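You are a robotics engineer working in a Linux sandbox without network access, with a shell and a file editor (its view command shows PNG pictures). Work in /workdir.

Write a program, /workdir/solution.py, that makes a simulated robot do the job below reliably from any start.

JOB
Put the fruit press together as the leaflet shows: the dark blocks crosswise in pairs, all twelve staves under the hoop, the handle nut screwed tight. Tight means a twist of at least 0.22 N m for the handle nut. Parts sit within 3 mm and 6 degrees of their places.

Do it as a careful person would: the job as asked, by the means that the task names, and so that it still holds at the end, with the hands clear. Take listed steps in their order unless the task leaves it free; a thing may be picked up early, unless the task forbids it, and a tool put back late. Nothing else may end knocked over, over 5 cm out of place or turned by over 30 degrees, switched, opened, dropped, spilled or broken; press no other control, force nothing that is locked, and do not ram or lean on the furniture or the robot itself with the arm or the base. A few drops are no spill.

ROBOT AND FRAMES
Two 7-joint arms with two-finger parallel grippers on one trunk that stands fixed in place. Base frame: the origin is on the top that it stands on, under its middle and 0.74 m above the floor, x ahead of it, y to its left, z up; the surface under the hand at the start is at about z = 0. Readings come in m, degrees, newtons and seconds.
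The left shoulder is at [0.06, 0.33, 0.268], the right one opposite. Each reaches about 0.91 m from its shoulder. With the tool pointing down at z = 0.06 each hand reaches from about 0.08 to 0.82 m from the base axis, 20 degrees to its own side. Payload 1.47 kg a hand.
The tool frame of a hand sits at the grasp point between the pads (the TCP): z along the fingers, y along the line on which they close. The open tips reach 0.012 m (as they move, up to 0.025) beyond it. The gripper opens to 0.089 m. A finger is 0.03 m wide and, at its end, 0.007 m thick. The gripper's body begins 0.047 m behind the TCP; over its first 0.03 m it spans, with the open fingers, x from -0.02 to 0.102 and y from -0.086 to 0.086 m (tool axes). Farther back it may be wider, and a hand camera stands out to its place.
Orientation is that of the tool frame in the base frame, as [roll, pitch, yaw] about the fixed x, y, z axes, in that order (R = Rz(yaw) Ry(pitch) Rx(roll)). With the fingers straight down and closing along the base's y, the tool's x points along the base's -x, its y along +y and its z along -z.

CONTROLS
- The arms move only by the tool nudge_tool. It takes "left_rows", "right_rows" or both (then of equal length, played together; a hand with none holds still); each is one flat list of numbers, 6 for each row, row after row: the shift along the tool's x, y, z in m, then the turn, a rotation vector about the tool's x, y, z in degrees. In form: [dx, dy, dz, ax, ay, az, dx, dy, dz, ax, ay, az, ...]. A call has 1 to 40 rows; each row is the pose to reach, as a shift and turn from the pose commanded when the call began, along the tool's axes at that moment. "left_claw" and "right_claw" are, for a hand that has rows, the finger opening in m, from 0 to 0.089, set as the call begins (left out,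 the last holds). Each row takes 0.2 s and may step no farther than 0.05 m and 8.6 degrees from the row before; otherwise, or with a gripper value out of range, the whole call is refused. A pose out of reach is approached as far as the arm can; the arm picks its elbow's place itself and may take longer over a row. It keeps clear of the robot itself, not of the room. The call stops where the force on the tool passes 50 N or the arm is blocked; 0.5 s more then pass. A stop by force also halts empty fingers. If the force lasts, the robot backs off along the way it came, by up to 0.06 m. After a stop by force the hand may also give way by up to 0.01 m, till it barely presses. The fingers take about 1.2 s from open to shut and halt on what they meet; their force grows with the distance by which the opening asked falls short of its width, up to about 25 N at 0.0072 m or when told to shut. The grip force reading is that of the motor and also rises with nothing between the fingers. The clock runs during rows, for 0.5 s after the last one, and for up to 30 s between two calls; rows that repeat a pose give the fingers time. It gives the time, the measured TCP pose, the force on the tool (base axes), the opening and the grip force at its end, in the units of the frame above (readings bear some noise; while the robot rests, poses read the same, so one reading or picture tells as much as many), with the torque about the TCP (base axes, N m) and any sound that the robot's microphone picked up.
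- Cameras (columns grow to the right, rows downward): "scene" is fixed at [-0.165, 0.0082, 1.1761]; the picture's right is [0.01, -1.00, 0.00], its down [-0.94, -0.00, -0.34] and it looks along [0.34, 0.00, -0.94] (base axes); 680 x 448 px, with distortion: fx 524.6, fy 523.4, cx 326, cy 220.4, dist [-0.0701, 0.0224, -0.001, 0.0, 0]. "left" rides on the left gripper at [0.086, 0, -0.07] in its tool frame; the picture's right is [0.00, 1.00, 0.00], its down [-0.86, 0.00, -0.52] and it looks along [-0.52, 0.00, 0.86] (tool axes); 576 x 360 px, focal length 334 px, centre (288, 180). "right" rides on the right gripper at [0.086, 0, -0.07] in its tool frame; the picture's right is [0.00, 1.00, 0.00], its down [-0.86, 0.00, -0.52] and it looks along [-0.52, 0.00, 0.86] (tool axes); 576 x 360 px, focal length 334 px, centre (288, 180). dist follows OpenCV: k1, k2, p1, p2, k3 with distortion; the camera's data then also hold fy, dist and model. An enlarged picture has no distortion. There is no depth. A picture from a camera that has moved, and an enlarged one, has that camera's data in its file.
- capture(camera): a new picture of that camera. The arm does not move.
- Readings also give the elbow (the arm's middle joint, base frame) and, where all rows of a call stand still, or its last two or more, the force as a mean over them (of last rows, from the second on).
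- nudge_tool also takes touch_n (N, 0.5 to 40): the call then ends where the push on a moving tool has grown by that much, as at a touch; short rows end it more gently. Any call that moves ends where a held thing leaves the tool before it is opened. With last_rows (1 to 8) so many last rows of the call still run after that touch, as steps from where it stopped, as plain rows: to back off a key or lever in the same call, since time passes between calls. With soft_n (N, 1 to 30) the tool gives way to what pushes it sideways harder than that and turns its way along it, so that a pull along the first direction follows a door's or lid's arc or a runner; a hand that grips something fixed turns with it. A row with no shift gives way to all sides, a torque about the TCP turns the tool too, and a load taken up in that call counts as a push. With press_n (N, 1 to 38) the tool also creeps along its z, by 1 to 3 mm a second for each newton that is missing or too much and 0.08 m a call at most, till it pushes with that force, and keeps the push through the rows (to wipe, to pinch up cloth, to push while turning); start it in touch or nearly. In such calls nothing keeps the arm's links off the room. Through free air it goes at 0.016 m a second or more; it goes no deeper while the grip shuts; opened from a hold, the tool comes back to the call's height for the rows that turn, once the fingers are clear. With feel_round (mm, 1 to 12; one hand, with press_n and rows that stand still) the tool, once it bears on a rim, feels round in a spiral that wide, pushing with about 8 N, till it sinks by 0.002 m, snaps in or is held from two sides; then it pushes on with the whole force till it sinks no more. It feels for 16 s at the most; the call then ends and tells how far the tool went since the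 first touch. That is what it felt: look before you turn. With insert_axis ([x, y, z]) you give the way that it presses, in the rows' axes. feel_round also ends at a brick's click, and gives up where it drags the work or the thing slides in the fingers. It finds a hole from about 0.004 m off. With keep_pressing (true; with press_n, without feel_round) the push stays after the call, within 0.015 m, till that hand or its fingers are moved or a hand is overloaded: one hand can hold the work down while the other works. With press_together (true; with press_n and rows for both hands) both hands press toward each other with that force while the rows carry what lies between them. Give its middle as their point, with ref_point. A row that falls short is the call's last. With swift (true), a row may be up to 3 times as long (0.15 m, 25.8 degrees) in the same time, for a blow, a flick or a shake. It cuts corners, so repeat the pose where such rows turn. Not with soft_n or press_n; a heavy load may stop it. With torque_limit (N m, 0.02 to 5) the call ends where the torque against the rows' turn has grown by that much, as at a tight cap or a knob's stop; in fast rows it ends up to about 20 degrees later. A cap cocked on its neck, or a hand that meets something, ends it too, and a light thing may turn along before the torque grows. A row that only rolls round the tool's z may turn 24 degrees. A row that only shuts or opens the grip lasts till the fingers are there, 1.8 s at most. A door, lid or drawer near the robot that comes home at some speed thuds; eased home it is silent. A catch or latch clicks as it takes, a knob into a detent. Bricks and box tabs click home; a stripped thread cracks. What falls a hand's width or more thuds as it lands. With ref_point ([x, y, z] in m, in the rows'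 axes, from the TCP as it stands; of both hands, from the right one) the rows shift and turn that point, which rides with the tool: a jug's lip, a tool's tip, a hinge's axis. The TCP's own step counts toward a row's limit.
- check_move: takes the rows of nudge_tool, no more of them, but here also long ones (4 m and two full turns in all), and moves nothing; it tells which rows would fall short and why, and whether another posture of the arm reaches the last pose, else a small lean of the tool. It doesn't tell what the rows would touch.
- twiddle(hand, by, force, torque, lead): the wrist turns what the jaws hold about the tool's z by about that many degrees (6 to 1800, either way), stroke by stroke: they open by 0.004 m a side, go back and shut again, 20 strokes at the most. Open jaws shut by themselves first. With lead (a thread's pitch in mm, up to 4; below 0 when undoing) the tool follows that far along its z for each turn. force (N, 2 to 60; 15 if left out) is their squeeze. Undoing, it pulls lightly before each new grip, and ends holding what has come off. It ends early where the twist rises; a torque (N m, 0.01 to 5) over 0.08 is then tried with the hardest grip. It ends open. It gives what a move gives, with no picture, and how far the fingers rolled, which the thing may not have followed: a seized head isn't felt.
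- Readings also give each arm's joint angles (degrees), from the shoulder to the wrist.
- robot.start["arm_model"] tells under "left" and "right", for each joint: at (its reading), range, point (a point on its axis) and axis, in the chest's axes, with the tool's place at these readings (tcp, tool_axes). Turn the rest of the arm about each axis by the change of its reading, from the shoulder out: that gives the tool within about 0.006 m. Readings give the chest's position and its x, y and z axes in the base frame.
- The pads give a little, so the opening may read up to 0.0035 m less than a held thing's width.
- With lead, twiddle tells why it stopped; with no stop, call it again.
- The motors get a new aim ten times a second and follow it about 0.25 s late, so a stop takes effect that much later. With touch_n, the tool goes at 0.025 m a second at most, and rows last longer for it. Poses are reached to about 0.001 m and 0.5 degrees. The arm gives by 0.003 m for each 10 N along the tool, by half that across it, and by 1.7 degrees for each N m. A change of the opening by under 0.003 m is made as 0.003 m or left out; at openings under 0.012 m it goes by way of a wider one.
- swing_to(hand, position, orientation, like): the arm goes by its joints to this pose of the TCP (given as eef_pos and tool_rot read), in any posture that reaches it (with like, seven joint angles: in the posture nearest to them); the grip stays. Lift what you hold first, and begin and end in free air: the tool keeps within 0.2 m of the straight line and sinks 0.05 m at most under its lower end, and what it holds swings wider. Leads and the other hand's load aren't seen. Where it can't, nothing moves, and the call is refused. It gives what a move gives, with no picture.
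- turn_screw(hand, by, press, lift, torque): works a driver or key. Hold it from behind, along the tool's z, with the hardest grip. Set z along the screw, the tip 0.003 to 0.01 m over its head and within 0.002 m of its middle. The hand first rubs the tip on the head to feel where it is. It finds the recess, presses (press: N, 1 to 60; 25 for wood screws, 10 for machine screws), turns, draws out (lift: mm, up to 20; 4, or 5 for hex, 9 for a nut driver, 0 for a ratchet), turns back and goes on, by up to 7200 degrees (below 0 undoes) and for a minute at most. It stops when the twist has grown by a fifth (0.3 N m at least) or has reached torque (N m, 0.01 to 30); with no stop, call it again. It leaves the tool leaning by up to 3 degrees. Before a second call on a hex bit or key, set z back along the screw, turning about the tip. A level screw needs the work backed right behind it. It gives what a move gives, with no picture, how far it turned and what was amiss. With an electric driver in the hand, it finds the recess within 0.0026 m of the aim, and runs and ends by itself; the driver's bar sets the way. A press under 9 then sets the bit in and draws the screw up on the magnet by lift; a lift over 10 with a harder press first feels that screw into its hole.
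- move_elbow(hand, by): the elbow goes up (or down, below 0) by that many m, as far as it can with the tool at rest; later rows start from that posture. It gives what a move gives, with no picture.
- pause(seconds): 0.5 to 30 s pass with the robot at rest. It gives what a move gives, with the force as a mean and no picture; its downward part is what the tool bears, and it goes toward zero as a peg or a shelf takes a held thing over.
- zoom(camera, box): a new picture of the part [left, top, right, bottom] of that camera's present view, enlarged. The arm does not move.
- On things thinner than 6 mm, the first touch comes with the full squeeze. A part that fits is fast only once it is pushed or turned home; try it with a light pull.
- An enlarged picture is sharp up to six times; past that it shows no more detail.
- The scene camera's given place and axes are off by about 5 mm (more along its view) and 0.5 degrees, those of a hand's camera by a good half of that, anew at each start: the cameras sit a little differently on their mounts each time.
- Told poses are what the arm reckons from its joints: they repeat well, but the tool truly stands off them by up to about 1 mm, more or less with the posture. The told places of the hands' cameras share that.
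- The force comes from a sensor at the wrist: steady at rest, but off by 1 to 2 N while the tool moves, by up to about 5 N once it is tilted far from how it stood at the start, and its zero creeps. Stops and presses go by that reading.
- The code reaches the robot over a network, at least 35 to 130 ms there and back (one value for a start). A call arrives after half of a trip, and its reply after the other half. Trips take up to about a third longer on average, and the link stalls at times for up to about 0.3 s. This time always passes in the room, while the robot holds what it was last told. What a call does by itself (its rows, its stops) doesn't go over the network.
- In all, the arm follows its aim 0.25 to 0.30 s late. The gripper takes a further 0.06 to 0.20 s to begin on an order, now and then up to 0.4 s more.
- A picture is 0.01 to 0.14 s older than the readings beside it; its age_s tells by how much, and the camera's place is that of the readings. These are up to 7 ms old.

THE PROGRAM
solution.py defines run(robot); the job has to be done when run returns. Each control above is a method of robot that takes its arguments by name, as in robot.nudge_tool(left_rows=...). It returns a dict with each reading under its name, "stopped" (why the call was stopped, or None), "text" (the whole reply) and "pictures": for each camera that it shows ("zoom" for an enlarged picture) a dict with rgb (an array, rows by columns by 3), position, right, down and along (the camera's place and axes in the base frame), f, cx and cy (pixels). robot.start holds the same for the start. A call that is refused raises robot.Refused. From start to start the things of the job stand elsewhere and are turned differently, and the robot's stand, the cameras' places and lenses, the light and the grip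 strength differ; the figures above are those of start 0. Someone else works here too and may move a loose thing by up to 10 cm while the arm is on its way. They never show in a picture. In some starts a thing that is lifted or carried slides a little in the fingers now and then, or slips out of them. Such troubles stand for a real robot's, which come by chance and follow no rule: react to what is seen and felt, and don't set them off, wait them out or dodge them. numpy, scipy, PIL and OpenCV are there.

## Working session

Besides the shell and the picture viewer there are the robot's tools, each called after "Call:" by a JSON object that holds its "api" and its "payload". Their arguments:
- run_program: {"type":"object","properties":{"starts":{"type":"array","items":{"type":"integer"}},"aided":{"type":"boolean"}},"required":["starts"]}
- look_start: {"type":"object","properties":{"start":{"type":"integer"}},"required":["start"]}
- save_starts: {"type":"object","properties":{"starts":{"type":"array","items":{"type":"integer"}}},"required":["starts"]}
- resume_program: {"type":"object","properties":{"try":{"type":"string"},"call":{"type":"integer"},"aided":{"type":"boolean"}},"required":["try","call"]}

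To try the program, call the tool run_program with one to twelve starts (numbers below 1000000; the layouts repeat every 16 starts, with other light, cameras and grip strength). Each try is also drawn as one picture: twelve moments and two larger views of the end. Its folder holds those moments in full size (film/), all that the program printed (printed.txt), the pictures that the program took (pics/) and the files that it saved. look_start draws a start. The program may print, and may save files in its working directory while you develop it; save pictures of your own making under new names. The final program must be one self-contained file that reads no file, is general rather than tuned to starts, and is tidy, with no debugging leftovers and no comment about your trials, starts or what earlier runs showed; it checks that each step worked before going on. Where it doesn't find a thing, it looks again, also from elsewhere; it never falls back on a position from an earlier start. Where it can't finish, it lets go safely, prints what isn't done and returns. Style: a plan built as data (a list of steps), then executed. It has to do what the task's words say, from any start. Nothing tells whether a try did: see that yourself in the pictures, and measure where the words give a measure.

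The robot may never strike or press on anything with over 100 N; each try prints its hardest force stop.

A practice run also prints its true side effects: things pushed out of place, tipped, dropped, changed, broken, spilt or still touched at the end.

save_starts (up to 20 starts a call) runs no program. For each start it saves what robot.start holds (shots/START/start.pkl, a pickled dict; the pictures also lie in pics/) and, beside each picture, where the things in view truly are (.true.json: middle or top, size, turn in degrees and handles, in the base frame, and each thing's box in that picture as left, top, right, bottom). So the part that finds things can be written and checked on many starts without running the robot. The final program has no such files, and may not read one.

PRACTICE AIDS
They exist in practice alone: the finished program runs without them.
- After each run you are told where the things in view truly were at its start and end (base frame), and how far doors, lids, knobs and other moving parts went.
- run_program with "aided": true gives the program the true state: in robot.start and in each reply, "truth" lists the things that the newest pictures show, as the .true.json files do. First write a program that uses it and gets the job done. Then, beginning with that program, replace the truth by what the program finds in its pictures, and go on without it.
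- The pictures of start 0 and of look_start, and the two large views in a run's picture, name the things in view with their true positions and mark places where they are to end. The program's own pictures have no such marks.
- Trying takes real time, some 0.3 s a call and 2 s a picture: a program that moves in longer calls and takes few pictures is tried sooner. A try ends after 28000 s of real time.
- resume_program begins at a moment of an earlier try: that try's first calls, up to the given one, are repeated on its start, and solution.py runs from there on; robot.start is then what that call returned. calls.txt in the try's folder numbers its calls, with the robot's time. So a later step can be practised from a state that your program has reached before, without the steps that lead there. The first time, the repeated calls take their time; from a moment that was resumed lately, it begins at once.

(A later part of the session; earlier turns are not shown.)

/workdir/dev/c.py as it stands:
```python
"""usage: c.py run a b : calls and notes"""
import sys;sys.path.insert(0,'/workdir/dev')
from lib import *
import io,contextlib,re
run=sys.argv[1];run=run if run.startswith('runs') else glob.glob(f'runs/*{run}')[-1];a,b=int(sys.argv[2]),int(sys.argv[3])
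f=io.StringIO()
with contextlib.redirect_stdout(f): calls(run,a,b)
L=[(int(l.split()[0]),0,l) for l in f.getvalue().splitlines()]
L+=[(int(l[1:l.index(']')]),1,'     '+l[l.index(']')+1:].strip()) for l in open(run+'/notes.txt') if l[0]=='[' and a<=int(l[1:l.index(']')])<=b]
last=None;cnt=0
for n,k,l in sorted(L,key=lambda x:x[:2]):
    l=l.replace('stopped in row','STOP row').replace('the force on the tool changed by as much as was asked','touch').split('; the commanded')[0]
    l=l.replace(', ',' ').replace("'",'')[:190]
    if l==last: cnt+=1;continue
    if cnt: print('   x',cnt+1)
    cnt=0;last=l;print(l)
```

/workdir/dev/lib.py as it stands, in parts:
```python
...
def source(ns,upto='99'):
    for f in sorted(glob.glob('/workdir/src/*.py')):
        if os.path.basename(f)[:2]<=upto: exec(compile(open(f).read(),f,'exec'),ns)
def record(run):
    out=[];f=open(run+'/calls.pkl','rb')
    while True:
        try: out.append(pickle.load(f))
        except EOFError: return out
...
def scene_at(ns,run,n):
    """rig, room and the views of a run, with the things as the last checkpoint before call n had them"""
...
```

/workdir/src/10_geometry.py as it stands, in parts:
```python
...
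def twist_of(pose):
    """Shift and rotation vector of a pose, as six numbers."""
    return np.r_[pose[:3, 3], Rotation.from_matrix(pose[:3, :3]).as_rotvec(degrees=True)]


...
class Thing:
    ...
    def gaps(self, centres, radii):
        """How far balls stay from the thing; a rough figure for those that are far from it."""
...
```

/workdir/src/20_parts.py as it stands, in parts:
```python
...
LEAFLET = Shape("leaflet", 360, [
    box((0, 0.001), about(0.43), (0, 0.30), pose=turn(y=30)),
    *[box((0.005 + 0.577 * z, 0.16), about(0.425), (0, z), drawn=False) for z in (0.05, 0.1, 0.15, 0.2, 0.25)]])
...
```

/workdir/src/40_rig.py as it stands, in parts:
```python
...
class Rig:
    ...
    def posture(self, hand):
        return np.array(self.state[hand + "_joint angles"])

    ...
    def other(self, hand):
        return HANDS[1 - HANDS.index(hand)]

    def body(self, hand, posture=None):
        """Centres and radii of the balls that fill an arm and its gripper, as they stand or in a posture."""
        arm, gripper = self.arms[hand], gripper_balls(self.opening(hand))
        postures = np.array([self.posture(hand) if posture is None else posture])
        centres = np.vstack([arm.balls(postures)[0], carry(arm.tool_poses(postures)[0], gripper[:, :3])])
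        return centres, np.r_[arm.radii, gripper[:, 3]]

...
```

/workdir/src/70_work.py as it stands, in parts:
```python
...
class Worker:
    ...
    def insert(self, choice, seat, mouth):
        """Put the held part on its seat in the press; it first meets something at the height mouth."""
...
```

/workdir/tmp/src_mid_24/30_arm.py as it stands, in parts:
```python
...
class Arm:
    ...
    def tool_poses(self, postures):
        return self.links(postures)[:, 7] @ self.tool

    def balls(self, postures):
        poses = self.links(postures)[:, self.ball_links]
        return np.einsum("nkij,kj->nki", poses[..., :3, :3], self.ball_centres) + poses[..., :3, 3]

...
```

Call:
{"api": "run_program", "payload": {"starts": [52,56,57,58,60], "aided": true}}

```text
start 52: the program ran to its end; ended at 1355 s after 741 calls; force stops 0; side effects: none; picture: runs/026_start52/film.png
truly, at the start (base frame, m): press pan middle [0.318, 0.18, 0.068], turned -90.0 degrees; oak stave middle [0.385, 0.43, 0.056], turned -2.0 degrees; oak stave middle [0.383, 0.38, 0.056], turned -2.0 degrees; oak stave middle [0.381, 0.33, 0.056], turned -2.0 degrees; oak stave middle [0.441, 0.428, 0.056], turned -2.0 degrees; oak stave middle [0.439, 0.378, 0.056], turned -2.0 degrees; oak stave middle [0.437, 0.328, 0.056], turned -2.0 degrees; oak stave middle [0.413, 0.002, 0.056], turned 4.0 degrees; oak stave middle [0.416, -0.048, 0.056], turned 4.0 degrees; oak stave middle [0.42, -0.098, 0.056], turned 4.0 degrees; oak stave middle [0.469, 0.006, 0.056], turned 4.0 degrees; oak stave middle [0.472, -0.044, 0.056], turned 4.0 degrees; oak stave middle [0.476, -0.094, 0.056], turned 4.0 degrees; dark press block middle [0.257, 0.539, 0.013], turned -58.0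 degrees; dark press block middle [0.043, 0.457, 0.013], turned 145.0 degrees; dark press block middle [0.55, 0.531, 0.013], turned -68.0 degrees
truly, at the end (base frame, m): press pan middle [0.318, 0.18, 0.068], turned -90.0 degrees; oak stave middle [0.256, 0.149, 0.08], turned 30.0 degrees; oak stave middle [0.31, 0.247, 0.08], turned 90.0 degrees; oak stave middle [0.344, 0.122, 0.08], turned -60.0 degrees; oak stave middle [0.368, 0.146, 0.08], turned -30.0 degrees; oak stave middle [0.31, 0.113, 0.08], turned -90.0 degrees; oak stave middle [0.377, 0.18, 0.08], turned 0.0 degrees; oak stave middle [0.343, 0.238, 0.08], turned -120.0 degrees; oak stave middle [0.247, 0.18, 0.08], turned 180.0 degrees; oak stave middle [0.256, 0.211, 0.08], turned -30.0 degrees; oak stave middle [0.279, 0.234, 0.08], turned -60.0 degrees; dark press block middle [0.309, 0.151, 0.085], turned 180.0 degrees; dark press block middle [0.31, 0.207, 0.085], turned 0.0 degrees; pressure plate middle [0.31, 0.18, 0.108], turned -138.0 degrees; basket hoop middle [0.31, 0.179, 0.125], turned -50.0 degrees; handle nut middle [0.311, -0.289, 0.022], turned 0.0 degrees
[91] == shift block left 2.56 1 17 (-0.0 -4.0 33.3 | 113.4 -113.4 25.1) (140.0 91.4 0.0 | 
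[132] == shift block left 0.88 1 17 (-0.0 -4.0 33.3 | 113.4 -113.4 25.1) (387.0 601.5 0.0 
[144] DROP block [0.3062 0.5803 0.1715]
[146] TROUBLE the block slipped out of the fingers
[186] TROUBLE the block is not where it was
[204] DROP block [0.1561 0.4436 0.142 ]
[206] TROUBLE the block slipped out of the fingers
[364] DROP stave [0.382  0.2614 0.2115]
[366] TROUBLE the stave slipped out of the fingers
[395] == shift stave left 1.14 0 16 (-21.7 0.0 50.0 | 0.0 90.0 0.0) (254.0 473.8 5.0 | -69
[414] == shift stave left 0.77 0 4 (-25.3 0.0 81.1 | 0.0 135.0 0.0) (254.0 523.8 0.0 | 0.0
[443] DROP stave [0.3836 0.3469 0.2013]
[445] TROUBLE the stave slipped out of the fingers
[541] DROP stave [0.2521 0.147  0.2189]
[543] TROUBLE the stave slipped out of the fingers
[679] DROP hoop [0.3098 0.18   0.1784]
[681] TROUBLE the hoop slipped out of the fingers
[710] == shift nut left 1.3 0 3 (-21.6 0.0 23.4 | 0.0 135.0 0.0) (311.0 -281.3 3.3 | 11.0 
[737] TROUBLE the nut is not where it was
[738] TROUBLE no free way for the left arm
[738] TROUBLE no free way for the left arm
[738] TROUBLE no free way for the left arm
[738] TROUBLE no free way for the left arm
[738] TROUBLE no free way for the left arm
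[738] TROUBLE no free way for the left arm
[738] TROUBLE no free way for the left arm
[738] TROUBLE no free way for the left arm
[738] TROUBLE no free way for the left arm
[738] TROUBLE no free way for the left arm
Could not set the handle nut on the spindle: no free way for the left arm.
While letting go: no free way for the left arm.
Not done: set the handle nut on the spindle; screw the handle nut tight; take the hands clear.
calls 738 real 3111 cpu 1116

start 56: the program ran to its end; ended at 1830 s after 1008 calls; force stops 0; side effects: none; picture: runs/026_start56/film.png
truly, at the start (base frame, m): press pan middle [0.368, 0.08, 0.068], turned -90.0 degrees; oak stave middle [0.466, 0.325, 0.056], turned -2.0 degrees; oak stave middle [0.465, 0.275, 0.056], turned -2.0 degrees; oak stave middle [0.464, 0.225, 0.056], turned -2.0 degrees; oak stave middle [0.522, 0.323, 0.056], turned -2.0 degrees; oak stave middle [0.521, 0.273, 0.056], turned -2.0 degrees; oak stave middle [0.52, 0.223, 0.056], turned -2.0 degrees; oak stave middle [0.438, -0.083, 0.056], turned 6.0 degrees; oak stave middle [0.443, -0.133, 0.056], turned 6.0 degrees; oak stave middle [0.448, -0.183, 0.056], turned 6.0 degrees; oak stave middle [0.493, -0.078, 0.056], turned 6.0 degrees; oak stave middle [0.498, -0.128, 0.056], turned 6.0 degrees; oak stave middle [0.503, -0.177, 0.056], turned 6.0 degrees; dark press block middle [0.457, 0.441, 0.013], turned 177.0 degrees; dark press block middle [0.104, 0.229, 0.013], turned 48.0 degrees; dark press block middle [0.601, 0.403, 0.013], turned 78.0 degrees
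truly, at the end (base frame, m): press pan middle [0.368, 0.08, 0.068], turned -90.0 degrees; oak stave middle [0.36, 0.147, 0.08], turned -90.0 degrees; oak stave middle [0.302, 0.047, 0.08], turned 30.0 degrees; oak stave middle [0.293, 0.08, 0.08], turned 0.0 degrees; oak stave middle [0.393, 0.022, 0.08], turned -60.0 degrees; oak stave middle [0.427, 0.08, 0.08], turned 0.0 degrees; oak stave middle [0.36, 0.013, 0.08], turned -90.0 degrees; oak stave middle [0.393, 0.138, 0.08], turned 60.0 degrees; oak stave middle [0.327, 0.022, 0.08], turned 60.0 degrees; oak stave middle [0.327, 0.138, 0.08], turned 120.0 degrees; oak stave middle [0.418, 0.113, 0.08], turned 30.0 degrees; oak stave middle [0.418, 0.047, 0.08], turned -31.0 degrees; oak stave middle [0.302, 0.113, 0.08], turned -31.0 degrees; dark press block middle [0.332, 0.079, 0.059], turned 90.0 degrees; dark press block middle [0.361, 0.109, 0.085], turned 180.0 degrees; dark press block middle [0.389, 0.08, 0.059], turned -90.0 degrees
[47] DROP disc [0.3604 0.2581 0.2136]
[49] TROUBLE the disc slipped out of the fingers
[92] DROP block [0.3767 0.1265 0.2376]
[94] TROUBLE the block slipped out of the fingers
[113] == shift block right 1.4 0 16 (15.8 -0.0 13.0 | 69.3 -69.3 -69.3) (301.8 314.6 11.0 
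[133] == shift block left 2.78 15 17 (19.0 0.0 26.3 | -0.0 -125.0 -0.0) (311.0 305.4 0.0 |
[165] DROP block [0.4758 0.1436 0.2282]
[167] TROUBLE the block slipped out of the fingers
[178] == shift block left 1.99 15 17 (19.0 0.0 26.3 | -0.0 -125.0 -0.0) (520.0 481.8 0.0 |
[370] DROP stave [0.4483 0.2426 0.1955]
[372] TROUBLE the stave slipped out of the fingers
[497] DROP stave [ 0.4385 -0.0823  0.1509]
[499] TROUBLE the stave slipped out of the fingers
[520] DROP stave [ 0.4667 -0.0267  0.2093]
[522] TROUBLE the stave slipped out of the fingers
[542] DROP stave [ 0.4417 -0.1337  0.125 ]
[544] TROUBLE the stave slipped out of the fingers
[562] DROP stave [ 0.4467 -0.1832  0.1085]
[564] TROUBLE the stave slipped out of the fingers
[582] DROP stave [ 0.5028 -0.176   0.1571]
[584] TROUBLE the stave slipped out of the fingers
[777] == shift nut right 1.73 6 10 (-17.1 2.3 22.0 | -80.9 46.7 -46.7) (200.0 -108.4 15.0 
[789] TROUBLE the nut slipped out of the fingers
[797] == shift nut right 1.02 2 16 (20.2 -0.0 8.2 | -68.9 -0.0 166.3) (200.0 -108.4 15.0 |
[817] == shift nut right 1.4 0 3 (-21.6 0.0 23.4 | 0.0 135.0 0.0) (177.6 -108.4 3.3 | -21.
[827] DROP nut [ 0.1771 -0.1053  0.0509]
[829] TROUBLE the nut slipped out of the fingers
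[838] == shift nut right 4.78 0 3 (-21.6 0.0 23.4 | 0.0 135.0 0.0) (197.0 -108.8 3.3 | 11.
[838] TROUBLE no free way for the right arm
[844] == shift nut right 3.27 2 3 (-22.8 0.0 22.5 | 160.4 -0.0 81.7) (196.7 -108.1 3.3 | -
The handle nut is down and bore a twist of 0.41 N m.
The press is put together.
calls 1007 real 3436 cpu 719

start 57: the program ran to its end; ended at 1641 s after 914 calls; force stops 0; side effects: none; picture: runs/026_start57/film.png
truly, at the start (base frame, m): press pan middle [0.368, 0.13, 0.068], turned -90.0 degrees; oak stave middle [0.457, 0.375, 0.056], turned 0.0 degrees; oak stave middle [0.457, 0.325, 0.056], turned 0.0 degrees; oak stave middle [0.457, 0.275, 0.056], turned 0.0 degrees; oak stave middle [0.513, 0.375, 0.056], turned 0.0 degrees; oak stave middle [0.513, 0.325, 0.056], turned 0.0 degrees; oak stave middle [0.513, 0.275, 0.056], turned 0.0 degrees; oak stave middle [0.475, -0.021, 0.056], turned -10.0 degrees; oak stave middle [0.466, -0.07, 0.056], turned -10.0 degrees; oak stave middle [0.457, -0.119, 0.056], turned -10.0 degrees; oak stave middle [0.53, -0.031, 0.056], turned -10.0 degrees; oak stave middle [0.521, -0.08, 0.056], turned -10.0 degrees; oak stave middle [0.512, -0.129, 0.056], turned -10.0 degrees; dark press block middle [0.587, 0.416, 0.013], turned -124.0 degrees; dark press block middle [0.385, 0.452, 0.013], turned 103.0 degrees; dark press block middle [0.445, 0.541, 0.013], turned 12.0 degrees
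truly, at the end (base frame, m): press pan middle [0.368, 0.13, 0.068], turned -90.0 degrees; oak stave middle [0.418, 0.097, 0.08], turned -30.0 degrees; oak stave middle [0.36, 0.063, 0.08], turned -90.0 degrees; oak stave middle [0.293, 0.131, 0.08], turned 0.0 degrees; oak stave middle [0.394, 0.072, 0.08], turned -60.0 degrees; oak stave middle [0.427, 0.13, 0.08], turned 0.0 degrees; oak stave middle [0.36, 0.197, 0.08], turned -90.0 degrees; oak stave middle [0.419, 0.163, 0.08], turned 30.0 degrees; oak stave middle [0.326, 0.189, 0.08], turned -60.0 degrees; oak stave middle [0.302, 0.163, 0.08], turned -30.0 degrees; oak stave middle [0.327, 0.072, 0.08], turned 60.0 degrees; oak stave middle [0.394, 0.188, 0.08], turned -120.0 degrees; dark press block middle [0.36, 0.101, 0.085], turned 180.0 degrees; oak pressing disc middle [0.361, 0.131, 0.045], turned 20.0 degrees; pressure plate middle [0.36, 0.13, 0.108], turned -179.0 degrees; basket hoop middle [0.361, 0.129, 0.125], turned 102.0 degrees
[47] DROP disc [0.3669 0.1997 0.23  ]
[49] TROUBLE the disc slipped out of the fingers
[126] DROP block [0.4226 0.2459 0.1727]
[128] TROUBLE the block slipped out of the fingers
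[179] == shift block left 1.04 2 15 (10.6 0.0 23.8 | 0.0 165.0 0.0) (311.0 435.5 0.0 | -0.
[233] DROP collar [0.2084 0.0649 0.2157]
[235] TROUBLE the collar slipped out of the fingers
[411] TROUBLE the stave slipped out of the fingers
[492] DROP stave [ 0.5212 -0.0789  0.1361]
[494] TROUBLE the stave slipped out of the fingers
[514] DROP stave [ 0.4996 -0.003   0.2341]
[516] TROUBLE the stave slipped out of the fingers
[528] == shift stave left 1.25 0 4 (-25.3 0.0 81.1 | 0.0 135.0 0.0) (178.0 22.2 0.0 | 0.0 
[630] DROP hoop [ 0.3474 -0.0574  0.2096]
[632] TROUBLE the hoop slipped out of the fingers
[652] TROUBLE the hoop has turned in the fingers
[695] == shift nut left 1.86 2 3 (-22.8 0.0 22.5 | 160.4 -0.0 81.7) (367.7 -291.4 3.3 | 16
[706] DROP nut [ 0.3865 -0.2616  0.1681]
[708] TROUBLE the nut slipped out of the fingers
[720] == shift nut right 2.32 4 14 (-15.2 0.0 4.8 | 68.9 0.0 166.3) (352.4 -275.5 15.0 | 3
[739] == shift nut right 2.09 2 3 (-22.8 0.0 22.5 | 160.4 -0.0 81.7) (368.0 -291.5 3.3 | 1
[749] TROUBLE the right arm was stopped: stopped (right hand): the arm was blocked (forear
[751] TROUBLE the right arm was stopped: stopped (right hand): the arm was blocked (forear
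[769] == shift nut right 1.39 0 16 (-13.5 0.0 2.2 | 0.0 60.0 0.0) (383.6 -306.7 15.0 | -10
[773] TROUBLE the right hand met something: stopped in row 10 (right hand): the force on t
The handle nut is down and bore a twist of 0.51 N m.
The press is put together.
calls 914 real 2576 cpu 341

start 58: the program ran to its end; ended at 2086 s after 1119 calls; force stops 0; side effects: none; picture: runs/026_start58/film.png
truly, at the start (base frame, m): press pan middle [0.368, -0.27, 0.068], turned -90.0 degrees; oak stave middle [0.469, -0.026, 0.056], turned 1.0 degrees; oak stave middle [0.47, -0.076, 0.056], turned 1.0 degrees; oak stave middle [0.471, -0.126, 0.056], turned 1.0 degrees; oak stave middle [0.525, -0.024, 0.056], turned 1.0 degrees; oak stave middle [0.526, -0.074, 0.056], turned 1.0 degrees; oak stave middle [0.527, -0.124, 0.056], turned 1.0 degrees; oak stave middle [0.353, -0.424, 0.056], turned 7.0 degrees; oak stave middle [0.358, -0.474, 0.056], turned 7.0 degrees; oak stave middle [0.364, -0.524, 0.056], turned 7.0 degrees; oak stave middle [0.408, -0.418, 0.056], turned 7.0 degrees; oak stave middle [0.414, -0.468, 0.056], turned 7.0 degrees; oak stave middle [0.42, -0.517, 0.056], turned 7.0 degrees; dark press block middle [0.404, 0.159, 0.013], turned -103.0 degrees; dark press block middle [0.394, -0.015, 0.013], turned 56.0 degrees; dark press block middle [0.14, 0.061, 0.013], turned 34.0 degrees
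truly, at the end (base frame, m): press pan middle [0.368, -0.27, 0.068], turned -90.0 degrees; oak stave middle [0.302, -0.236, 0.08], turned 150.0 degrees; oak stave middle [0.427, -0.271, 0.08], turned 0.0 degrees; oak stave middle [0.393, -0.212, 0.08], turned -120.0 degrees; oak stave middle [0.417, -0.236, 0.08], turned 30.0 degrees; oak stave middle [0.326, -0.328, 0.08], turned 60.0 degrees; oak stave middle [0.359, -0.337, 0.08], turned -90.0 degrees; oak stave middle [0.326, -0.212, 0.08], turned -60.0 degrees; oak stave middle [0.302, -0.304, 0.08], turned 30.0 degrees; oak stave middle [0.36, -0.203, 0.08], turned 90.0 degrees; oak stave middle [0.293, -0.27, 0.08], turned 1.0 degrees; oak stave middle [0.393, -0.328, 0.08], turned 120.0 degrees; oak stave middle [0.417, -0.304, 0.08], turned 150.0 degrees; dark press block middle [0.359, -0.241, 0.085], turned 180.0 degrees; dark press block middle [0.387, -0.27, 0.059], turned -90.0 degrees; dark press block middle [0.36, -0.299, 0.085], turned 0.0 degrees
[110] DROP block [0.4042 0.1587 0.0962]
[112] TROUBLE the block slipped out of the fingers
[121] == shift block left 2.5 15 17 (19.0 0.0 26.3 | -0.0 -125.0 -0.0) (406.0 171.0 0.0 | 
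[171] DROP block [ 0.2763 -0.1939  0.1969]
[173] TROUBLE the block slipped out of the fingers
[182] == shift block left 2.79 15 17 (19.0 0.0 26.3 | -0.0 -125.0 -0.0) (311.0 -6.4 0.0 | 
[235] DROP collar [ 0.3602 -0.2704  0.1801]
[237] TROUBLE the collar slipped out of the fingers
[298] DROP stave [ 0.3575 -0.2043  0.2203]
[300] TROUBLE the stave slipped out of the fingers
[332] == shift stave right 1.45 3 4 (-0.0 -18.9 76.3 | -100.8 100.8 41.8) (292.0 -65.2 0.0
[361] DROP stave [ 0.3964 -0.2854  0.2664]
[363] TROUBLE the stave slipped out of the fingers
[371] == shift stave right 2.26 0 2 (-24.5 0.0 36.1 | 0.0 135.0 0.0) (501.0 -378.9 0.0 | 0
[426] DROP stave [ 0.3511 -0.4264  0.0882]
[428] TROUBLE the stave slipped out of the fingers
[447] DROP stave [ 0.3658 -0.4247  0.258 ]
[449] TROUBLE the stave slipped out of the fingers
[469] == shift stave right 0.97 0 4 (-25.3 0.0 81.1 | 0.0 135.0 0.0) (254.0 -672.0 0.0 | -
[501] DROP stave [ 0.5259 -0.1226  0.1608]
[503] TROUBLE the stave slipped out of the fingers
[524] DROP stave [ 0.5245 -0.074   0.0964]
[526] TROUBLE the stave slipped out of the fingers
[544] DROP stave [ 0.4694 -0.0928  0.2024]
[546] TROUBLE the stave slipped out of the fingers
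[554] == shift stave left 1.38 0 3 (-24.5 0.0 76.1 | 0.0 135.0 0.0) (387.0 92.7 0.0 | 0.0 
[561] TROUBLE the left hand met something: stopped in row 10 (left hand): the force on the
[568] == shift stave left 0.99 0 4 (-24.5 0.0 94.1 | 0.0 135.0 0.0) (387.0 92.7 0.0 | -0.0
[631] TROUBLE the stave is off its seat
[846] DROP hoop [ 0.1615 -0.4977  0.0647]
[848] TROUBLE the hoop slipped out of the fingers
[877] == shift nut right 0.48 0 10 (-12.6 0.0 8.0 | 0.0 90.0 0.0) (428.0 -729.9 15.0 | -12
[907] == shift nut right 0.42 0 3 (-21.6 0.0 23.4 | 0.0 135.0 0.0) (405.6 -729.9 3.3 | -21
[935] DROP nut [ 0.4324 -0.3809  0.1986]
[937] TROUBLE the nut slipped out of the fingers
[972] == shift nut right 0.81 2 3 (-22.8 0.0 22.5 | 160.4 -0.0 81.7) (520.3 -631.6 3.3 | -
The handle nut is down and bore a twist of 0.44 N m.
The press is put together.
calls 1119 real 4543 cpu 1563

start 60: the program ran to its end; ended at 1691 s after 934 calls; force stops 0; side effects: none; picture: runs/026_start60/film.png
truly, at the start (base frame, m): press pan middle [0.318, 0.08, 0.068], turned -90.0 degrees; oak stave middle [0.374, 0.339, 0.056], turned -5.0 degrees; oak stave middle [0.37, 0.289, 0.056], turned -5.0 degrees; oak stave middle [0.366, 0.239, 0.056], turned -5.0 degrees; oak stave middle [0.43, 0.334, 0.056], turned -5.0 degrees; oak stave middle [0.426, 0.284, 0.056], turned -5.0 degrees; oak stave middle [0.421, 0.234, 0.056], turned -5.0 degrees; oak stave middle [0.411, -0.087, 0.056], turned -4.0 degrees; oak stave middle [0.408, -0.137, 0.056], turned -4.0 degrees; oak stave middle [0.404, -0.186, 0.056], turned -4.0 degrees; oak stave middle [0.467, -0.091, 0.056], turned -4.0 degrees; oak stave middle [0.464, -0.141, 0.056], turned -4.0 degrees; oak stave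 middle [0.46, -0.191, 0.056], turned -4.0 degrees; dark press block middle [0.119, 0.212, 0.013], turned -128.0 degrees; dark press block middle [0.491, 0.429, 0.013], turned -124.0 degrees; dark press block middle [0.392, 0.446, 0.013], turned 79.0 degrees
truly, at the end (base frame, m): press pan middle [0.318, 0.08, 0.068], turned -90.0 degrees; oak stave middle [0.344, 0.137, 0.08], turned -120.0 degrees; oak stave middle [0.369, 0.113, 0.08], turned 30.0 degrees; oak stave middle [0.277, 0.138, 0.08], turned -60.0 degrees; oak stave middle [0.344, 0.023, 0.08], turned -60.0 degrees; oak stave middle [0.368, 0.046, 0.08], turned -30.0 degrees; oak stave middle [0.252, 0.114, 0.08], turned -29.0 degrees; oak stave middle [0.377, 0.08, 0.08], turned 0.0 degrees; oak stave middle [0.252, 0.046, 0.08], turned 30.0 degrees; oak stave middle [0.243, 0.08, 0.08], turned 0.0 degrees; oak stave middle [0.31, 0.147, 0.08], turned -89.0 degrees; oak stave middle [0.277, 0.022, 0.08], turned 60.0 degrees; dark press block middle [0.311, 0.11, 0.085], turned 0.0 degrees; dark press block middle [0.282, 0.079, 0.059], turned 90.0 degrees; dark press block middle [0.34, 0.08, 0.059], turned 90.0 degrees; dark press block middle [0.311, 0.052, 0.085], turned -178.0 degrees
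[121] DROP block [0.2841 0.5583 0.0642]
[123] TROUBLE the block slipped out of the fingers
[209] DROP stave [ 0.4593 -0.1908  0.1718]
[211] TROUBLE the stave slipped out of the fingers
[231] DROP stave [ 0.4032 -0.1863  0.1257]
[233] TROUBLE the stave slipped out of the fingers
[251] DROP stave [ 0.3361 -0.0154  0.2127]
[253] TROUBLE the stave slipped out of the fingers
[329] DROP stave [0.3438 0.0016 0.2626]
[331] TROUBLE the stave slipped out of the fingers
[454] DROP stave [0.4207 0.2351 0.0907]
[456] TROUBLE the stave slipped out of the fingers
[650] == shift nut left 2.68 6 10 (-17.1 2.3 22.0 | -80.9 46.7 -46.7) (197.0 -128.5 15.0 |
[671] == shift nut left 1.86 2 3 (-22.8 0.0 22.5 | 160.4 -0.0 81.7) (196.6 -106.5 3.3 | -2
[701] DROP nut [ 0.194  -0.1081  0.0876]
[703] TROUBLE the nut slipped out of the fingers
[711] == shift nut left 1.06 6 10 (-17.1 2.3 22.0 | -80.9 46.7 -46.7) (159.0 -108.9 15.0 |
[730] == shift nut right 1.24 2 3 (-22.8 0.0 22.5 | 160.4 -0.0 81.7) (158.6 -86.9 3.3 | -2
[783] TROUBLE the pan does not show
The handle nut is down and bore a twist of 0.45 N m.
The press is put together.
calls 933 real 3222 cpu 575
```

```bash
cd /workdir && python3 dev/c.py 026_start52 706 738 | cut -c1-190; echo; python3 dev/c.py 026_start57 736 785 | cut -c1-230
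```

```text
706 nudge l  [0.3107 0.1099 0.1661] [-179.2 1.4 -0.1] F [0.5 -0.6 -3.6] w 0.0205 1297.3 
707 nudge l {touch_n: 5} [0.3107 0.1093 0.1443] [-179.1 0.9 -0.1] F [0.5 -0.5 -3.6] w 0.0205 1299.6 STOP row 8 (left hand): touch
     lower (0.8 0.2 0.1 | 0.5 -0.0 -0.0) [ 0.5 -0.5 -3.6] (0 0)
708 nudge l {left_claw: 0.03} [0.3109 0.1088 0.1446] [-179.1 1.0 -0.1] F [0.7 -0.5 -1.1] w 0.0299 1301.1 
709 nudge l  [0.3106 0.1091 0.1916] [-179.1 1.0 -0.1] F [0.6 -0.6 -1.1] w 0.0299 1302.4 
710 capture l
     pan (0.4 0.0 0.2 | -0.1 -0.1 -0.1) [0.75 0.84 0.18]
     placed (1.4 0.2 0.2 | -0.1 -0.1 -0.0) [0.93 1.   0.69] T?
     STEP 20 set the handle nut on the spindle 1302
     == shift nut left 1.3 0 3 (-21.6 0.0 23.4 | 0.0 135.0 0.0) (311.0 -281.3 3.3 | 11.0 11.0 -89.5)
711 nudge l {left_claw: 0.046} [0.3106 0.1091 0.1915] [-179.1 1.0 -0.1] F [0.7 -0.5 -1.1] w 0.046 1307.0 
712 swing l  [0.3112 0.1091 0.2524] [-179.1 0.9 -0.1] F [0.6 -0.5 -1.1] w 0.046 1308.4 
713 swing l  [0.2921 -0.2418 0.1605] [-179.8 -45.1 -63.8] F [0.8 -0.6 -1.0] w 0.046 1311.4 
714 swing l  [0.2917 -0.2416 0.1002] [-179.9 -45.1 -63.8] F [0.7 -0.6 -0.8] w 0.046 1312.5 
715 zoom l
     examine nut (0.1 -4.5 -0.9 | -4.3 0.0 -1.5) [0.82 0.98 1.  ]
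716 nudge l  [0.3047 -0.2722 0.068] [-177.7 -45.1 -61.0] F [0.8 -0.7 -1.0] w 0.046 1314.0 
717 nudge l {touch_n: 8} [0.3231 -0.2982 0.0365] [-177.7 -45.1 -61.0] F [0.7 -0.6 -0.9] w 0.046 1316.7 
718 capture l
     examine nut (-0.2 0.1 -4.0 | 0.4 0.1 0.0) [0.82 0.91 0.47]
719 nudge l {left_claw: 0.0} [0.3229 -0.2982 0.0366] [-177.7 -45.1 -61.0] F [0.5 -0.8 -0.6] w 0.0313 1318.8 
720 nudge l  [0.3213 -0.2989 0.062] [-178.1 -44.9 -60.8] F [0.9 -0.7 -3.6] w 0.0313 1320.5 
721 nudge l  [0.323 -0.2988 0.1662] [-178.1 -44.9 -60.8] F [0.6 -0.7 -3.4] w 0.0313 1322.4 
722 swing l  [0.3229 -0.2984 0.2264] [-178.1 -44.9 -60.7] F [0.8 -0.7 -3.5] w 0.0313 1323.9 
723 swing l  [0.3021 -0.2394 0.0904] [167.1 -6.5 13.2] F [0.5 -0.5 -3.6] w 0.0313 1326.2 
724 swing l  [0.311 -0.2656 0.2079] [179.8 30.9 89.9] F [0.5 -0.8 -3.6] w 0.0313 1328.4 
725 swing l  [0.3109 -0.266 0.1474] [-179.9 31.2 89.9] F [0.7 -0.6 -3.4] w 0.0313 1329.7 
726 capture l
     in hand (-3.1 0.7 4.9 | -0.8 3.7 0.0) [0.72 0.95 0.43] T?
727 nudge l {touch_n: 4} [0.3106 -0.2663 0.0412] [179.6 34.5 89.7] F [0.7 -0.5 -3.5] w 0.0313 1336.2 
728 nudge l  [0.3106 -0.2677 0.0415] [179.6 34.5 89.7] F [0.8 -0.5 -3.6] w 0.0313 1337.2 
729 nudge l  [0.3099 -0.2671 0.0406] [179.5 35.1 89.2] F [0.7 -0.6 -3.6] w 0.0313 1338.3 
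730 nudge l  [0.3106 -0.2677 0.0408] [-180.0 34.7 90.0] F [0.7 -0.5 -3.6] w 0.0313 1339.4 
731 nudge l {touch_n: 5} [0.311 -0.2673 0.0291] [179.5 34.9 89.7] F [0.9 -0.4 -2.8] w 0.0313 1341.3 STOP row 6 (left hand): touch
     lower (0.0 0.8 0.3 | 0.1 -0.2 0.2) [ 0.9 -0.4 -2.8] (0 0)
732 nudge l {left_claw: 0.044} [0.311 -0.2675 0.029] [179.5 34.9 89.7] F [0.9 -0.3 -1.5] w 0.0437 1342.8 
733 nudge l  [0.3109 -0.2515 0.031] [179.5 34.9 89.7] F [0.6 -0.6 -1.0] w 0.0437 1345.4 
734 nudge l  [0.311 -0.2283 0.0643] [179.5 34.9 89.7] F [0.6 -0.6 -1.1] w 0.0437 1347.1 
735 nudge l  [0.3107 -0.2277 0.1939] [179.5 34.9 89.7] F [0.5 -0.6 -1.0] w 0.0437 1349.2 
     == nut left 1.19 0
736 swing l  [0.3112 -0.2807 0.1265] [179.9 0.0 0.1] F [0.6 -0.3 -0.9] w 0.0437 1352.9 
737 zoom l
     examine nut (-7.5 -0.1 -0.0 | 0.0 0.0 3.1) [0.57 1.   1.  ]
     TROUBLE the nut is not where it was
738 nudge l  [0.311 -0.2806 0.1905] [179.9 0.0 0.0] F [0.6 -0.5 -1.0] w 0.0437 1354.8 
     TROUBLE no free way for the left arm

736 nudge r {touch_n: 5} [0.3561 -0.2782 0.0298] [-179.7 -45.8 -44.9] F [-0.5 -0.6 -1.8] w 0.0313 1242.8 STOP row 5 (right hand): touch
     lower (0.5 0.6 -0.1 | -0.0 0.0 0.2) [-0.5 -0.6 -1.8] (0 0)
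737 nudge r {right_claw: 0.045} [0.3556 -0.2783 0.0297] [-179.7 -45.8 -44.9] F [-0.7 -0.2 0.8] w 0.0449 1244.1 
738 nudge r  [0.3353 -0.2581 0.057] [-179.7 -45.8 -44.9] F [-0.8 -0.6 0.6] w 0.0449 1245.9 
739 nudge r  [0.335 -0.2579 0.1937] [-179.7 -45.8 -44.9] F [-1.1 -0.4 0.5] w 0.0449 1247.9 
     == shift nut right 2.09 2 3 (-22.8 0.0 22.5 | 160.4 -0.0 81.7) (368.0 -291.5 3.3 | 11.0 11.0 -89.5)
740 swing r  [0.3842 -0.2163 0.1416] [156.0 -10.6 -7.2] F [-0.6 -0.4 0.8] w 0.0449 1251.5 
741 swing r  [0.4059 -0.329 0.1102] [-179.8 35.8 -44.9] F [-0.3 -0.5 -0.2] w 0.0449 1253.5 
742 zoom r
     examine nut (-0.2 3.8 -2.3 | 0.4 0.1 -5.8) [0.73 0.95 1.  ]
743 nudge r  [0.3917 -0.3016 0.0748] [172.6 35.9 -49.8] F [-0.2 -0.6 0.4] w 0.0449 1255.0 
744 nudge r {touch_n: 8} [0.3711 -0.2855 0.0378] [172.6 35.9 -49.8] F [-0.1 -0.6 0.4] w 0.0449 1257.7 
745 capture r
     examine nut (-0.5 -0.7 3.6 | -0.4 0.8 -3.2) [0.8  0.99 1.  ]
746 nudge r {right_claw: 0.0} [0.3711 -0.2854 0.0378] [172.6 35.9 -49.8] F [0.0 -0.5 0.2] w 0.0313 1259.4 
747 nudge r  [0.3703 -0.2857 0.0629] [172.6 35.9 -49.8] F [-0.2 -1.0 -2.8] w 0.0313 1261.0 
748 nudge r  [0.3707 -0.2865 0.1682] [173.2 35.8 -49.4] F [-0.3 -0.6 -2.5] w 0.0313 1262.8 
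749 swing r  [0.3459 -0.2872 0.146] [174.7 18.0 -57.4] F [-0.4 -0.6 -2.2] w 0.0313 1264.6 stopped (right hand): the arm was blocked (forearm on something outside)
     TROUBLE the right arm was stopped: stopped (right hand): the arm was blocked (forearm on something outside)
750 nudge r  [0.3442 -0.2852 0.1502] [174.4 17.7 -56.9] F [0.1 -0.6 -2.5] w 0.0313 1265.5 STOP row 2 (right hand): the arm was blocked (forearm on something outside)
751 swing r  [0.3439 -0.288 0.147] [174.3 13.3 -59.4] F [-0.3 -0.6 -2.2] w 0.0313 1266.9 stopped (right hand): the arm was blocked (forearm on something outside)
     TROUBLE the right arm was stopped: stopped (right hand): the arm was blocked (forearm on something outside)
752 nudge r  [0.3409 -0.2863 0.1553] [173.4 12.7 -58.9] F [-0.5 -0.4 -2.2] w 0.0313 1268.6 STOP row 3 (right hand): the arm was blocked (forearm on something outside)
753 swing r  [0.3686 -0.2748 0.1466] [179.9 -39.8 -89.7] F [-0.6 -0.3 -2.0] w 0.0313 1271.2 
754 capture r
     in hand (1.0 -0.4 0.4 | 0.2 0.2 -0.0) [0.8 1.  1. ] T?
755 nudge r {touch_n: 4} [0.3667 -0.2739 0.0391] [-178.6 -40.9 -88.3] F [-0.3 -0.4 -1.9] w 0.0313 1277.5 
756 nudge r  [0.3675 -0.2728 0.0383] [-178.6 -40.9 -88.3] F [-0.4 -0.5 -2.0] w 0.0313 1278.5 
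757 nudge r  [0.3675 -0.2728 0.0386] [-179.1 -41.4 -87.4] F [-0.5 -0.5 -2.1] w 0.0313 1279.5 
758 nudge r  [0.3663 -0.2734 0.039] [-178.6 -40.7 -87.8] F [-0.5 -0.2 -2.4] w 0.0313 1280.4 
759 nudge r {touch_n: 5} [0.367 -0.2727 0.0288] [-179.0 -40.7 -87.6] F [-0.5 -0.3 -2.2] w 0.0313 1282.0 STOP row 5 (right hand): touch
     lower (-0.9 -0.2 2.0 | -0.2 0.2 0.1) [-0.5 -0.3 -2.2] (0 0)
760 nudge r {right_claw: 0.044} [0.3669 -0.2727 0.0286] [-179.0 -40.7 -87.6] F [-0.8 0.1 -0.2] w 0.0435 1283.4 
761 nudge r  [0.3672 -0.2571 0.0308] [-179.0 -40.8 -88.1] F [-0.6 -0.7 0.3] w 0.0435 1286.0 
762 nudge r  [0.3653 -0.2305 0.0609] [-178.9 -40.7 -88.1] F [-0.6 -0.2 0.6] w 0.0435 1287.7 
763 nudge r  [0.3656 -0.2305 0.1943] [-178.9 -40.7 -88.1] F [-0.7 -0.3 0.1] w 0.0435 1289.7 
764 swing r  [0.4043 -0.3802 0.281] [180.0 -2.9 -68.4] F [-0.4 -0.4 0.2] w 0.0435 1292.3 
765 capture r
766 swing r  [0.4085 -0.3387 0.2123] [179.9 -3.1 -48.4] F [-0.8 -0.9 0.1] w 0.0435 1295.2 
767 zoom r
768 swing r  [0.4282 -0.2933 0.2127] [179.8 -2.9 1.5] F [-0.6 -0.5 0.3] w 0.0435 1297.1 
769 zoom r
     seek nut (369.5 -295.2 44.0 | -145.0 106.6 -0.0) [((369.8 -294.2 43.9 | 143.2 -109.1 -0.0) array([0.52 0.75 1.  ]) T?) ((368.0 -294.0 40.5 | 142.8 -109.1 -0.9) array([0.62 0.76 1.  ]) T
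     == shift nut right 1.39 0 16 (-13.5 0.0 2.2 | 0.0 60.0 0.0) (383.6 -306.7 15.0 | -100.8 41.8 100.8)
770 swing r  [0.3447 -0.206 0.0832] [179.1 -59.7 -74.0] F [-0.4 -0.6 0.6] w 0.0435 1307.0 
771 zoom r
     examine nut (2.9 -0.2 -0.0 | 0.2 0.0 1.8) [0.64 0.99 1.  ]
772 nudge r  [0.3566 -0.246 0.0611] [178.9 -59.7 -75.6] F [-0.6 -0.4 0.3] w 0.0435 1308.4 
773 nudge r {touch_n: 8} [0.3651 -0.2767 0.0422] [178.9 -59.7 -75.6] F [-0.6 -0.5 0.8] w 0.0435 1311.0 STOP row 10 (right hand): touch
     TROUBLE the right hand met something: STOP row 10 (right hand): touch
774 nudge r  [0.3646 -0.2767 0.1916] [178.9 -59.6 -75.6] F [-0.5 -0.7 0.6] w 0.0435 1313.0 
775 swing r  [0.4593 -0.2412 0.2221] [153.8 -42.6 -30.0] F [-0.8 -1.3 0.3] w 0.0435 1315.2 
776 swing r  [0.4228 -0.376 0.2813] [-179.8 -3.0 -55.5] F [-1.0 -0.9 0.3] w 0.0435 1317.1 
777 capture r
778 swing r  [0.4649 -0.3059 0.281] [179.9 -3.3 -5.5] F [-0.5 -0.8 0.1] w 0.0435 1320.9 
779 capture r
780 swing r  [0.3778 -0.2008 0.2814] [180.0 -2.9 84.6] F [-0.4 -0.6 0.4] w 0.0435 1327.0 
781 capture r
782 swing r  [0.3957 -0.2541 0.2126] [-180.0 -3.1 64.6] F [-0.7 -0.8 0.3] w 0.0435 1331.7 
783 zoom r
784 swing r  [0.3176 -0.2823 0.2124] [180.0 -2.9 154.5] F [-0.6 -0.5 0.1] w 0.0435 1334.5 
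785 zoom r
     seek nut (370.4 -307.3 0.0 | -0.0 0.0 102.8) [((369.8 -307.3 -0.2 | -0.1 0.0 103.0) array([0.81 0.93 1.  ]) T?) ((370.1 -308.0 -0.8 | -1.1 0.7 103.0) array([0.83 0.93 1.  ]) T?)] 1
     == nut right 0.47 0
```

```bash
cd /workdir && export OMP_NUM_THREADS=1 OPENBLAS_NUM_THREADS=1 && cat >> dev/lib.py <<'EOF'
def state_at(run,n):
    k=0;st=None
    for name,a,rep in record(run)[1:]:
        if isinstance(rep,dict):
            k+=1
            if 'left_eef_pos' in rep: st=rep
            if k==n: return st,a
def gaps_report(ns,rig,hand,q):
    arm=rig.arms[hand];c=arm.balls(np.array([q]))[0];r=arm.radii;m=arm.ball_links>=2;out=[]
    for t in rig.things:
        g=t.gaps(c[m],r[m]);out.append((g.min(),t.shape.name,int(arm.ball_links[m][g.argmin()])))
    out+=[((c[m,2]-r[m]).min(),'table',0),((c[m,1]-r[m]-rig.side_wall).min(),'side',0),((rig.far_wall-c[m,0]-r[m]).min(),'far',0)]
    oc,orr=rig.body(rig.other(hand));g=np.linalg.norm(c[m][:,None]-oc,axis=2)-r[m][:,None]-orr;out.append((g.min(),'other',int(arm.ball_links[m][g.min(1).argmin()])))
    return [(round(float(g)*1000),n,l) for g,n,l in sorted(out)[:3]]
EOF
cat > tmp/t3.py <<'EOF'
import sys;sys.path.insert(0,'/workdir/dev')
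from lib import *
def note(*a): print(*a)
show=lambda p:str(twist_of(p).round(3));off=lambda *a:''
source(globals())
run='runs/026_start57'
rig,room,vs=scene_at(globals(),run,748)
print(rig.side_wall,rig.far_wall,[twist_of(t.pose) for t in rig.things if t.shape is LEAFLET])
for n in(748,749,750,751,752,753):
    st,a=state_at(run,n);rig.state=st;q=rig.posture('right');print(n,q,a.get('like') and np.round(a['like']),st['right_elbow'],gaps_report(globals(),rig,'right',q))
st,a=state_at(run,748);rig.state=st;q0=rig.posture('right');q1=np.array(state_at(run,749)[1]['like'])
for f in np.linspace(0,1,11): print(round(f,1),gaps_report(globals(),rig,'right',q0+(q1-q0)*f),rig.arms['right'].tool_poses(np.array([q0+(q1-q0)*f]))[0,:3,3])
rig.state=state_at(run,749)[0];arm=rig.arms['right'];c=arm.balls(rig.posture('right')[None])[0]
for l,p,r in zip(arm.ball_links,c,arm.radii):
    if l>=3: print(l,p,r)
EOF
python3 tmp/t3.py
```

```text
-0.5090000000000001 0.72 [array([0.5725, 0.1483, 0.    , 0.    , 0.    , 0.    ])]
748 [ 56.2  -1.5 -61.7 129.5  17.5  83.1  35. ] None [0.1081, -0.3409, 0.562] [(32, 'side', 0), (62, 'pole', 4), (178, 'far', 0)]
749 [ 47.8 -25.6 -46.6 148.1  -5.3  63.4  65.7] [ 31.  -7.   1. 143. -34.  72. 142.] [0.0248, -0.4249, 0.5481] [(-37, 'side', 0), (61, 'pole', 4), (188, 'nut', 6)]
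750 [ 47.5 -26.1 -45.5 147.9  -5.6  64.3  66.2] None [0.023, -0.4258, 0.547] [(-38, 'side', 0), (60, 'pole', 4), (192, 'nut', 6)]
751 [ 45.3 -27.6 -42.  150.2  -9.2  62.   72.1] [ 49.  -7. -16. 143. -36.  73. 143.] [0.014, -0.4269, 0.546] [(-38, 'side', 0), (62, 'pole', 5), (190, 'nut', 6)]
752 [ 41.1 -26.9 -36.7 149.4  -7.3  64.1  71. ] None [0.0092, -0.4159, 0.5479] [(-28, 'side', 0), (72, 'pole', 5), (199, 'nut', 6)]
753 [ 33.5  -7.2  -0.8 142.9 -34.7  72.1 141.7] [ 31.  -7.   1. 143. -34.  72. 142.] [0.0728, -0.3222, 0.565] [(75, 'side', 0), (131, 'leaflet', 6), (170, 'rack', 6)]
0.0 [(32, 'side', 0), (62, 'pole', 4), (178, 'far', 0)] [ 0.3708 -0.2863  0.1681]
0.1 [(41, 'side', 0), (61, 'pole', 4), (179, 'far', 0)] [ 0.3594 -0.2855  0.159 ]
0.2 [(46, 'side', 0), (68, 'pole', 4), (181, 'nut', 6)] [ 0.3506 -0.2861  0.1516]
0.3 [(48, 'side', 0), (64, 'pole', 4), (175, 'nut', 6)] [ 0.3446 -0.2876  0.1459]
0.4 [(50, 'side', 0), (61, 'pole', 5), (171, 'nut', 6)] [ 0.3413 -0.2893  0.1418]
0.5 [(53, 'side', 0), (70, 'pole', 4), (169, 'nut', 6)] [ 0.3408 -0.2906  0.1392]
0.6 [(57, 'side', 0), (62, 'pole', 5), (161, 'leaflet', 6)] [ 0.3428 -0.2911  0.1382]
0.7 [(61, 'side', 0), (66, 'pole', 4), (147, 'leaflet', 6)] [ 0.3469 -0.2902  0.1386]
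0.8 [(65, 'pole', 6), (65, 'side', 0), (137, 'leaflet', 6)] [ 0.3529 -0.2874  0.1403]
0.9 [(62, 'pole', 5), (70, 'side', 0), (132, 'leaflet', 6)] [ 0.3601 -0.2824  0.1433]
1.0 [(76, 'side', 0), (130, 'leaflet', 6), (170, 'rack', 6)] [ 0.368  -0.2749  0.1473]
3 [ 0.0018 -0.394   0.4485] 0.052
3 [ 0.0092 -0.3997  0.4832] 0.052
3 [ 0.0165 -0.4054  0.5179] 0.052
3 [ 0.0239 -0.411   0.5526] 0.052
3 [ 0.0239 -0.411   0.5526] 0.047
3 [ 0.0259 -0.4395  0.5432] 0.047
3 [ 0.028  -0.4679  0.5338] 0.047
3 [ 0.0301 -0.4963  0.5244] 0.047
4 [ 0.0304 -0.501   0.5229] 0.045
4 [ 0.0679 -0.499   0.5251] 0.045
4 [ 0.1054 -0.497   0.5273] 0.045
4 [ 0.1429 -0.495   0.5295] 0.045
4 [ 0.1425 -0.4903  0.531 ] 0.047
4 [ 0.1399 -0.4548  0.5428] 0.047
4 [ 0.1374 -0.4193  0.5546] 0.047
4 [ 0.1374 -0.4193  0.5546] 0.045
4 [ 0.1608 -0.4113  0.5355] 0.045
4 [ 0.1843 -0.4033  0.5165] 0.045
4 [ 0.2077 -0.3952  0.4975] 0.045
4 [ 0.2312 -0.3872  0.4785] 0.045
5 [ 0.2312 -0.3872  0.4785] 0.035
5 [ 0.2565 -0.4003  0.4549] 0.035
5 [ 0.2819 -0.4135  0.4313] 0.035
5 [ 0.3072 -0.4266  0.4077] 0.035
5 [ 0.3407 -0.4101  0.3813] 0.043
5 [ 0.3362 -0.3765  0.3899] 0.043
5 [ 0.3316 -0.3429  0.3984] 0.043
6 [ 0.333  -0.3524  0.3959] 0.046
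6 [ 0.3715 -0.3472  0.3954] 0.046
6 [ 0.4099 -0.3419  0.3949] 0.046
6 [ 0.4123 -0.344   0.4044] 0.044
6 [ 0.4034 -0.3363  0.3697] 0.044
6 [ 0.3945 -0.3286  0.3349] 0.044
6 [ 0.3856 -0.3209  0.3002] 0.044
```

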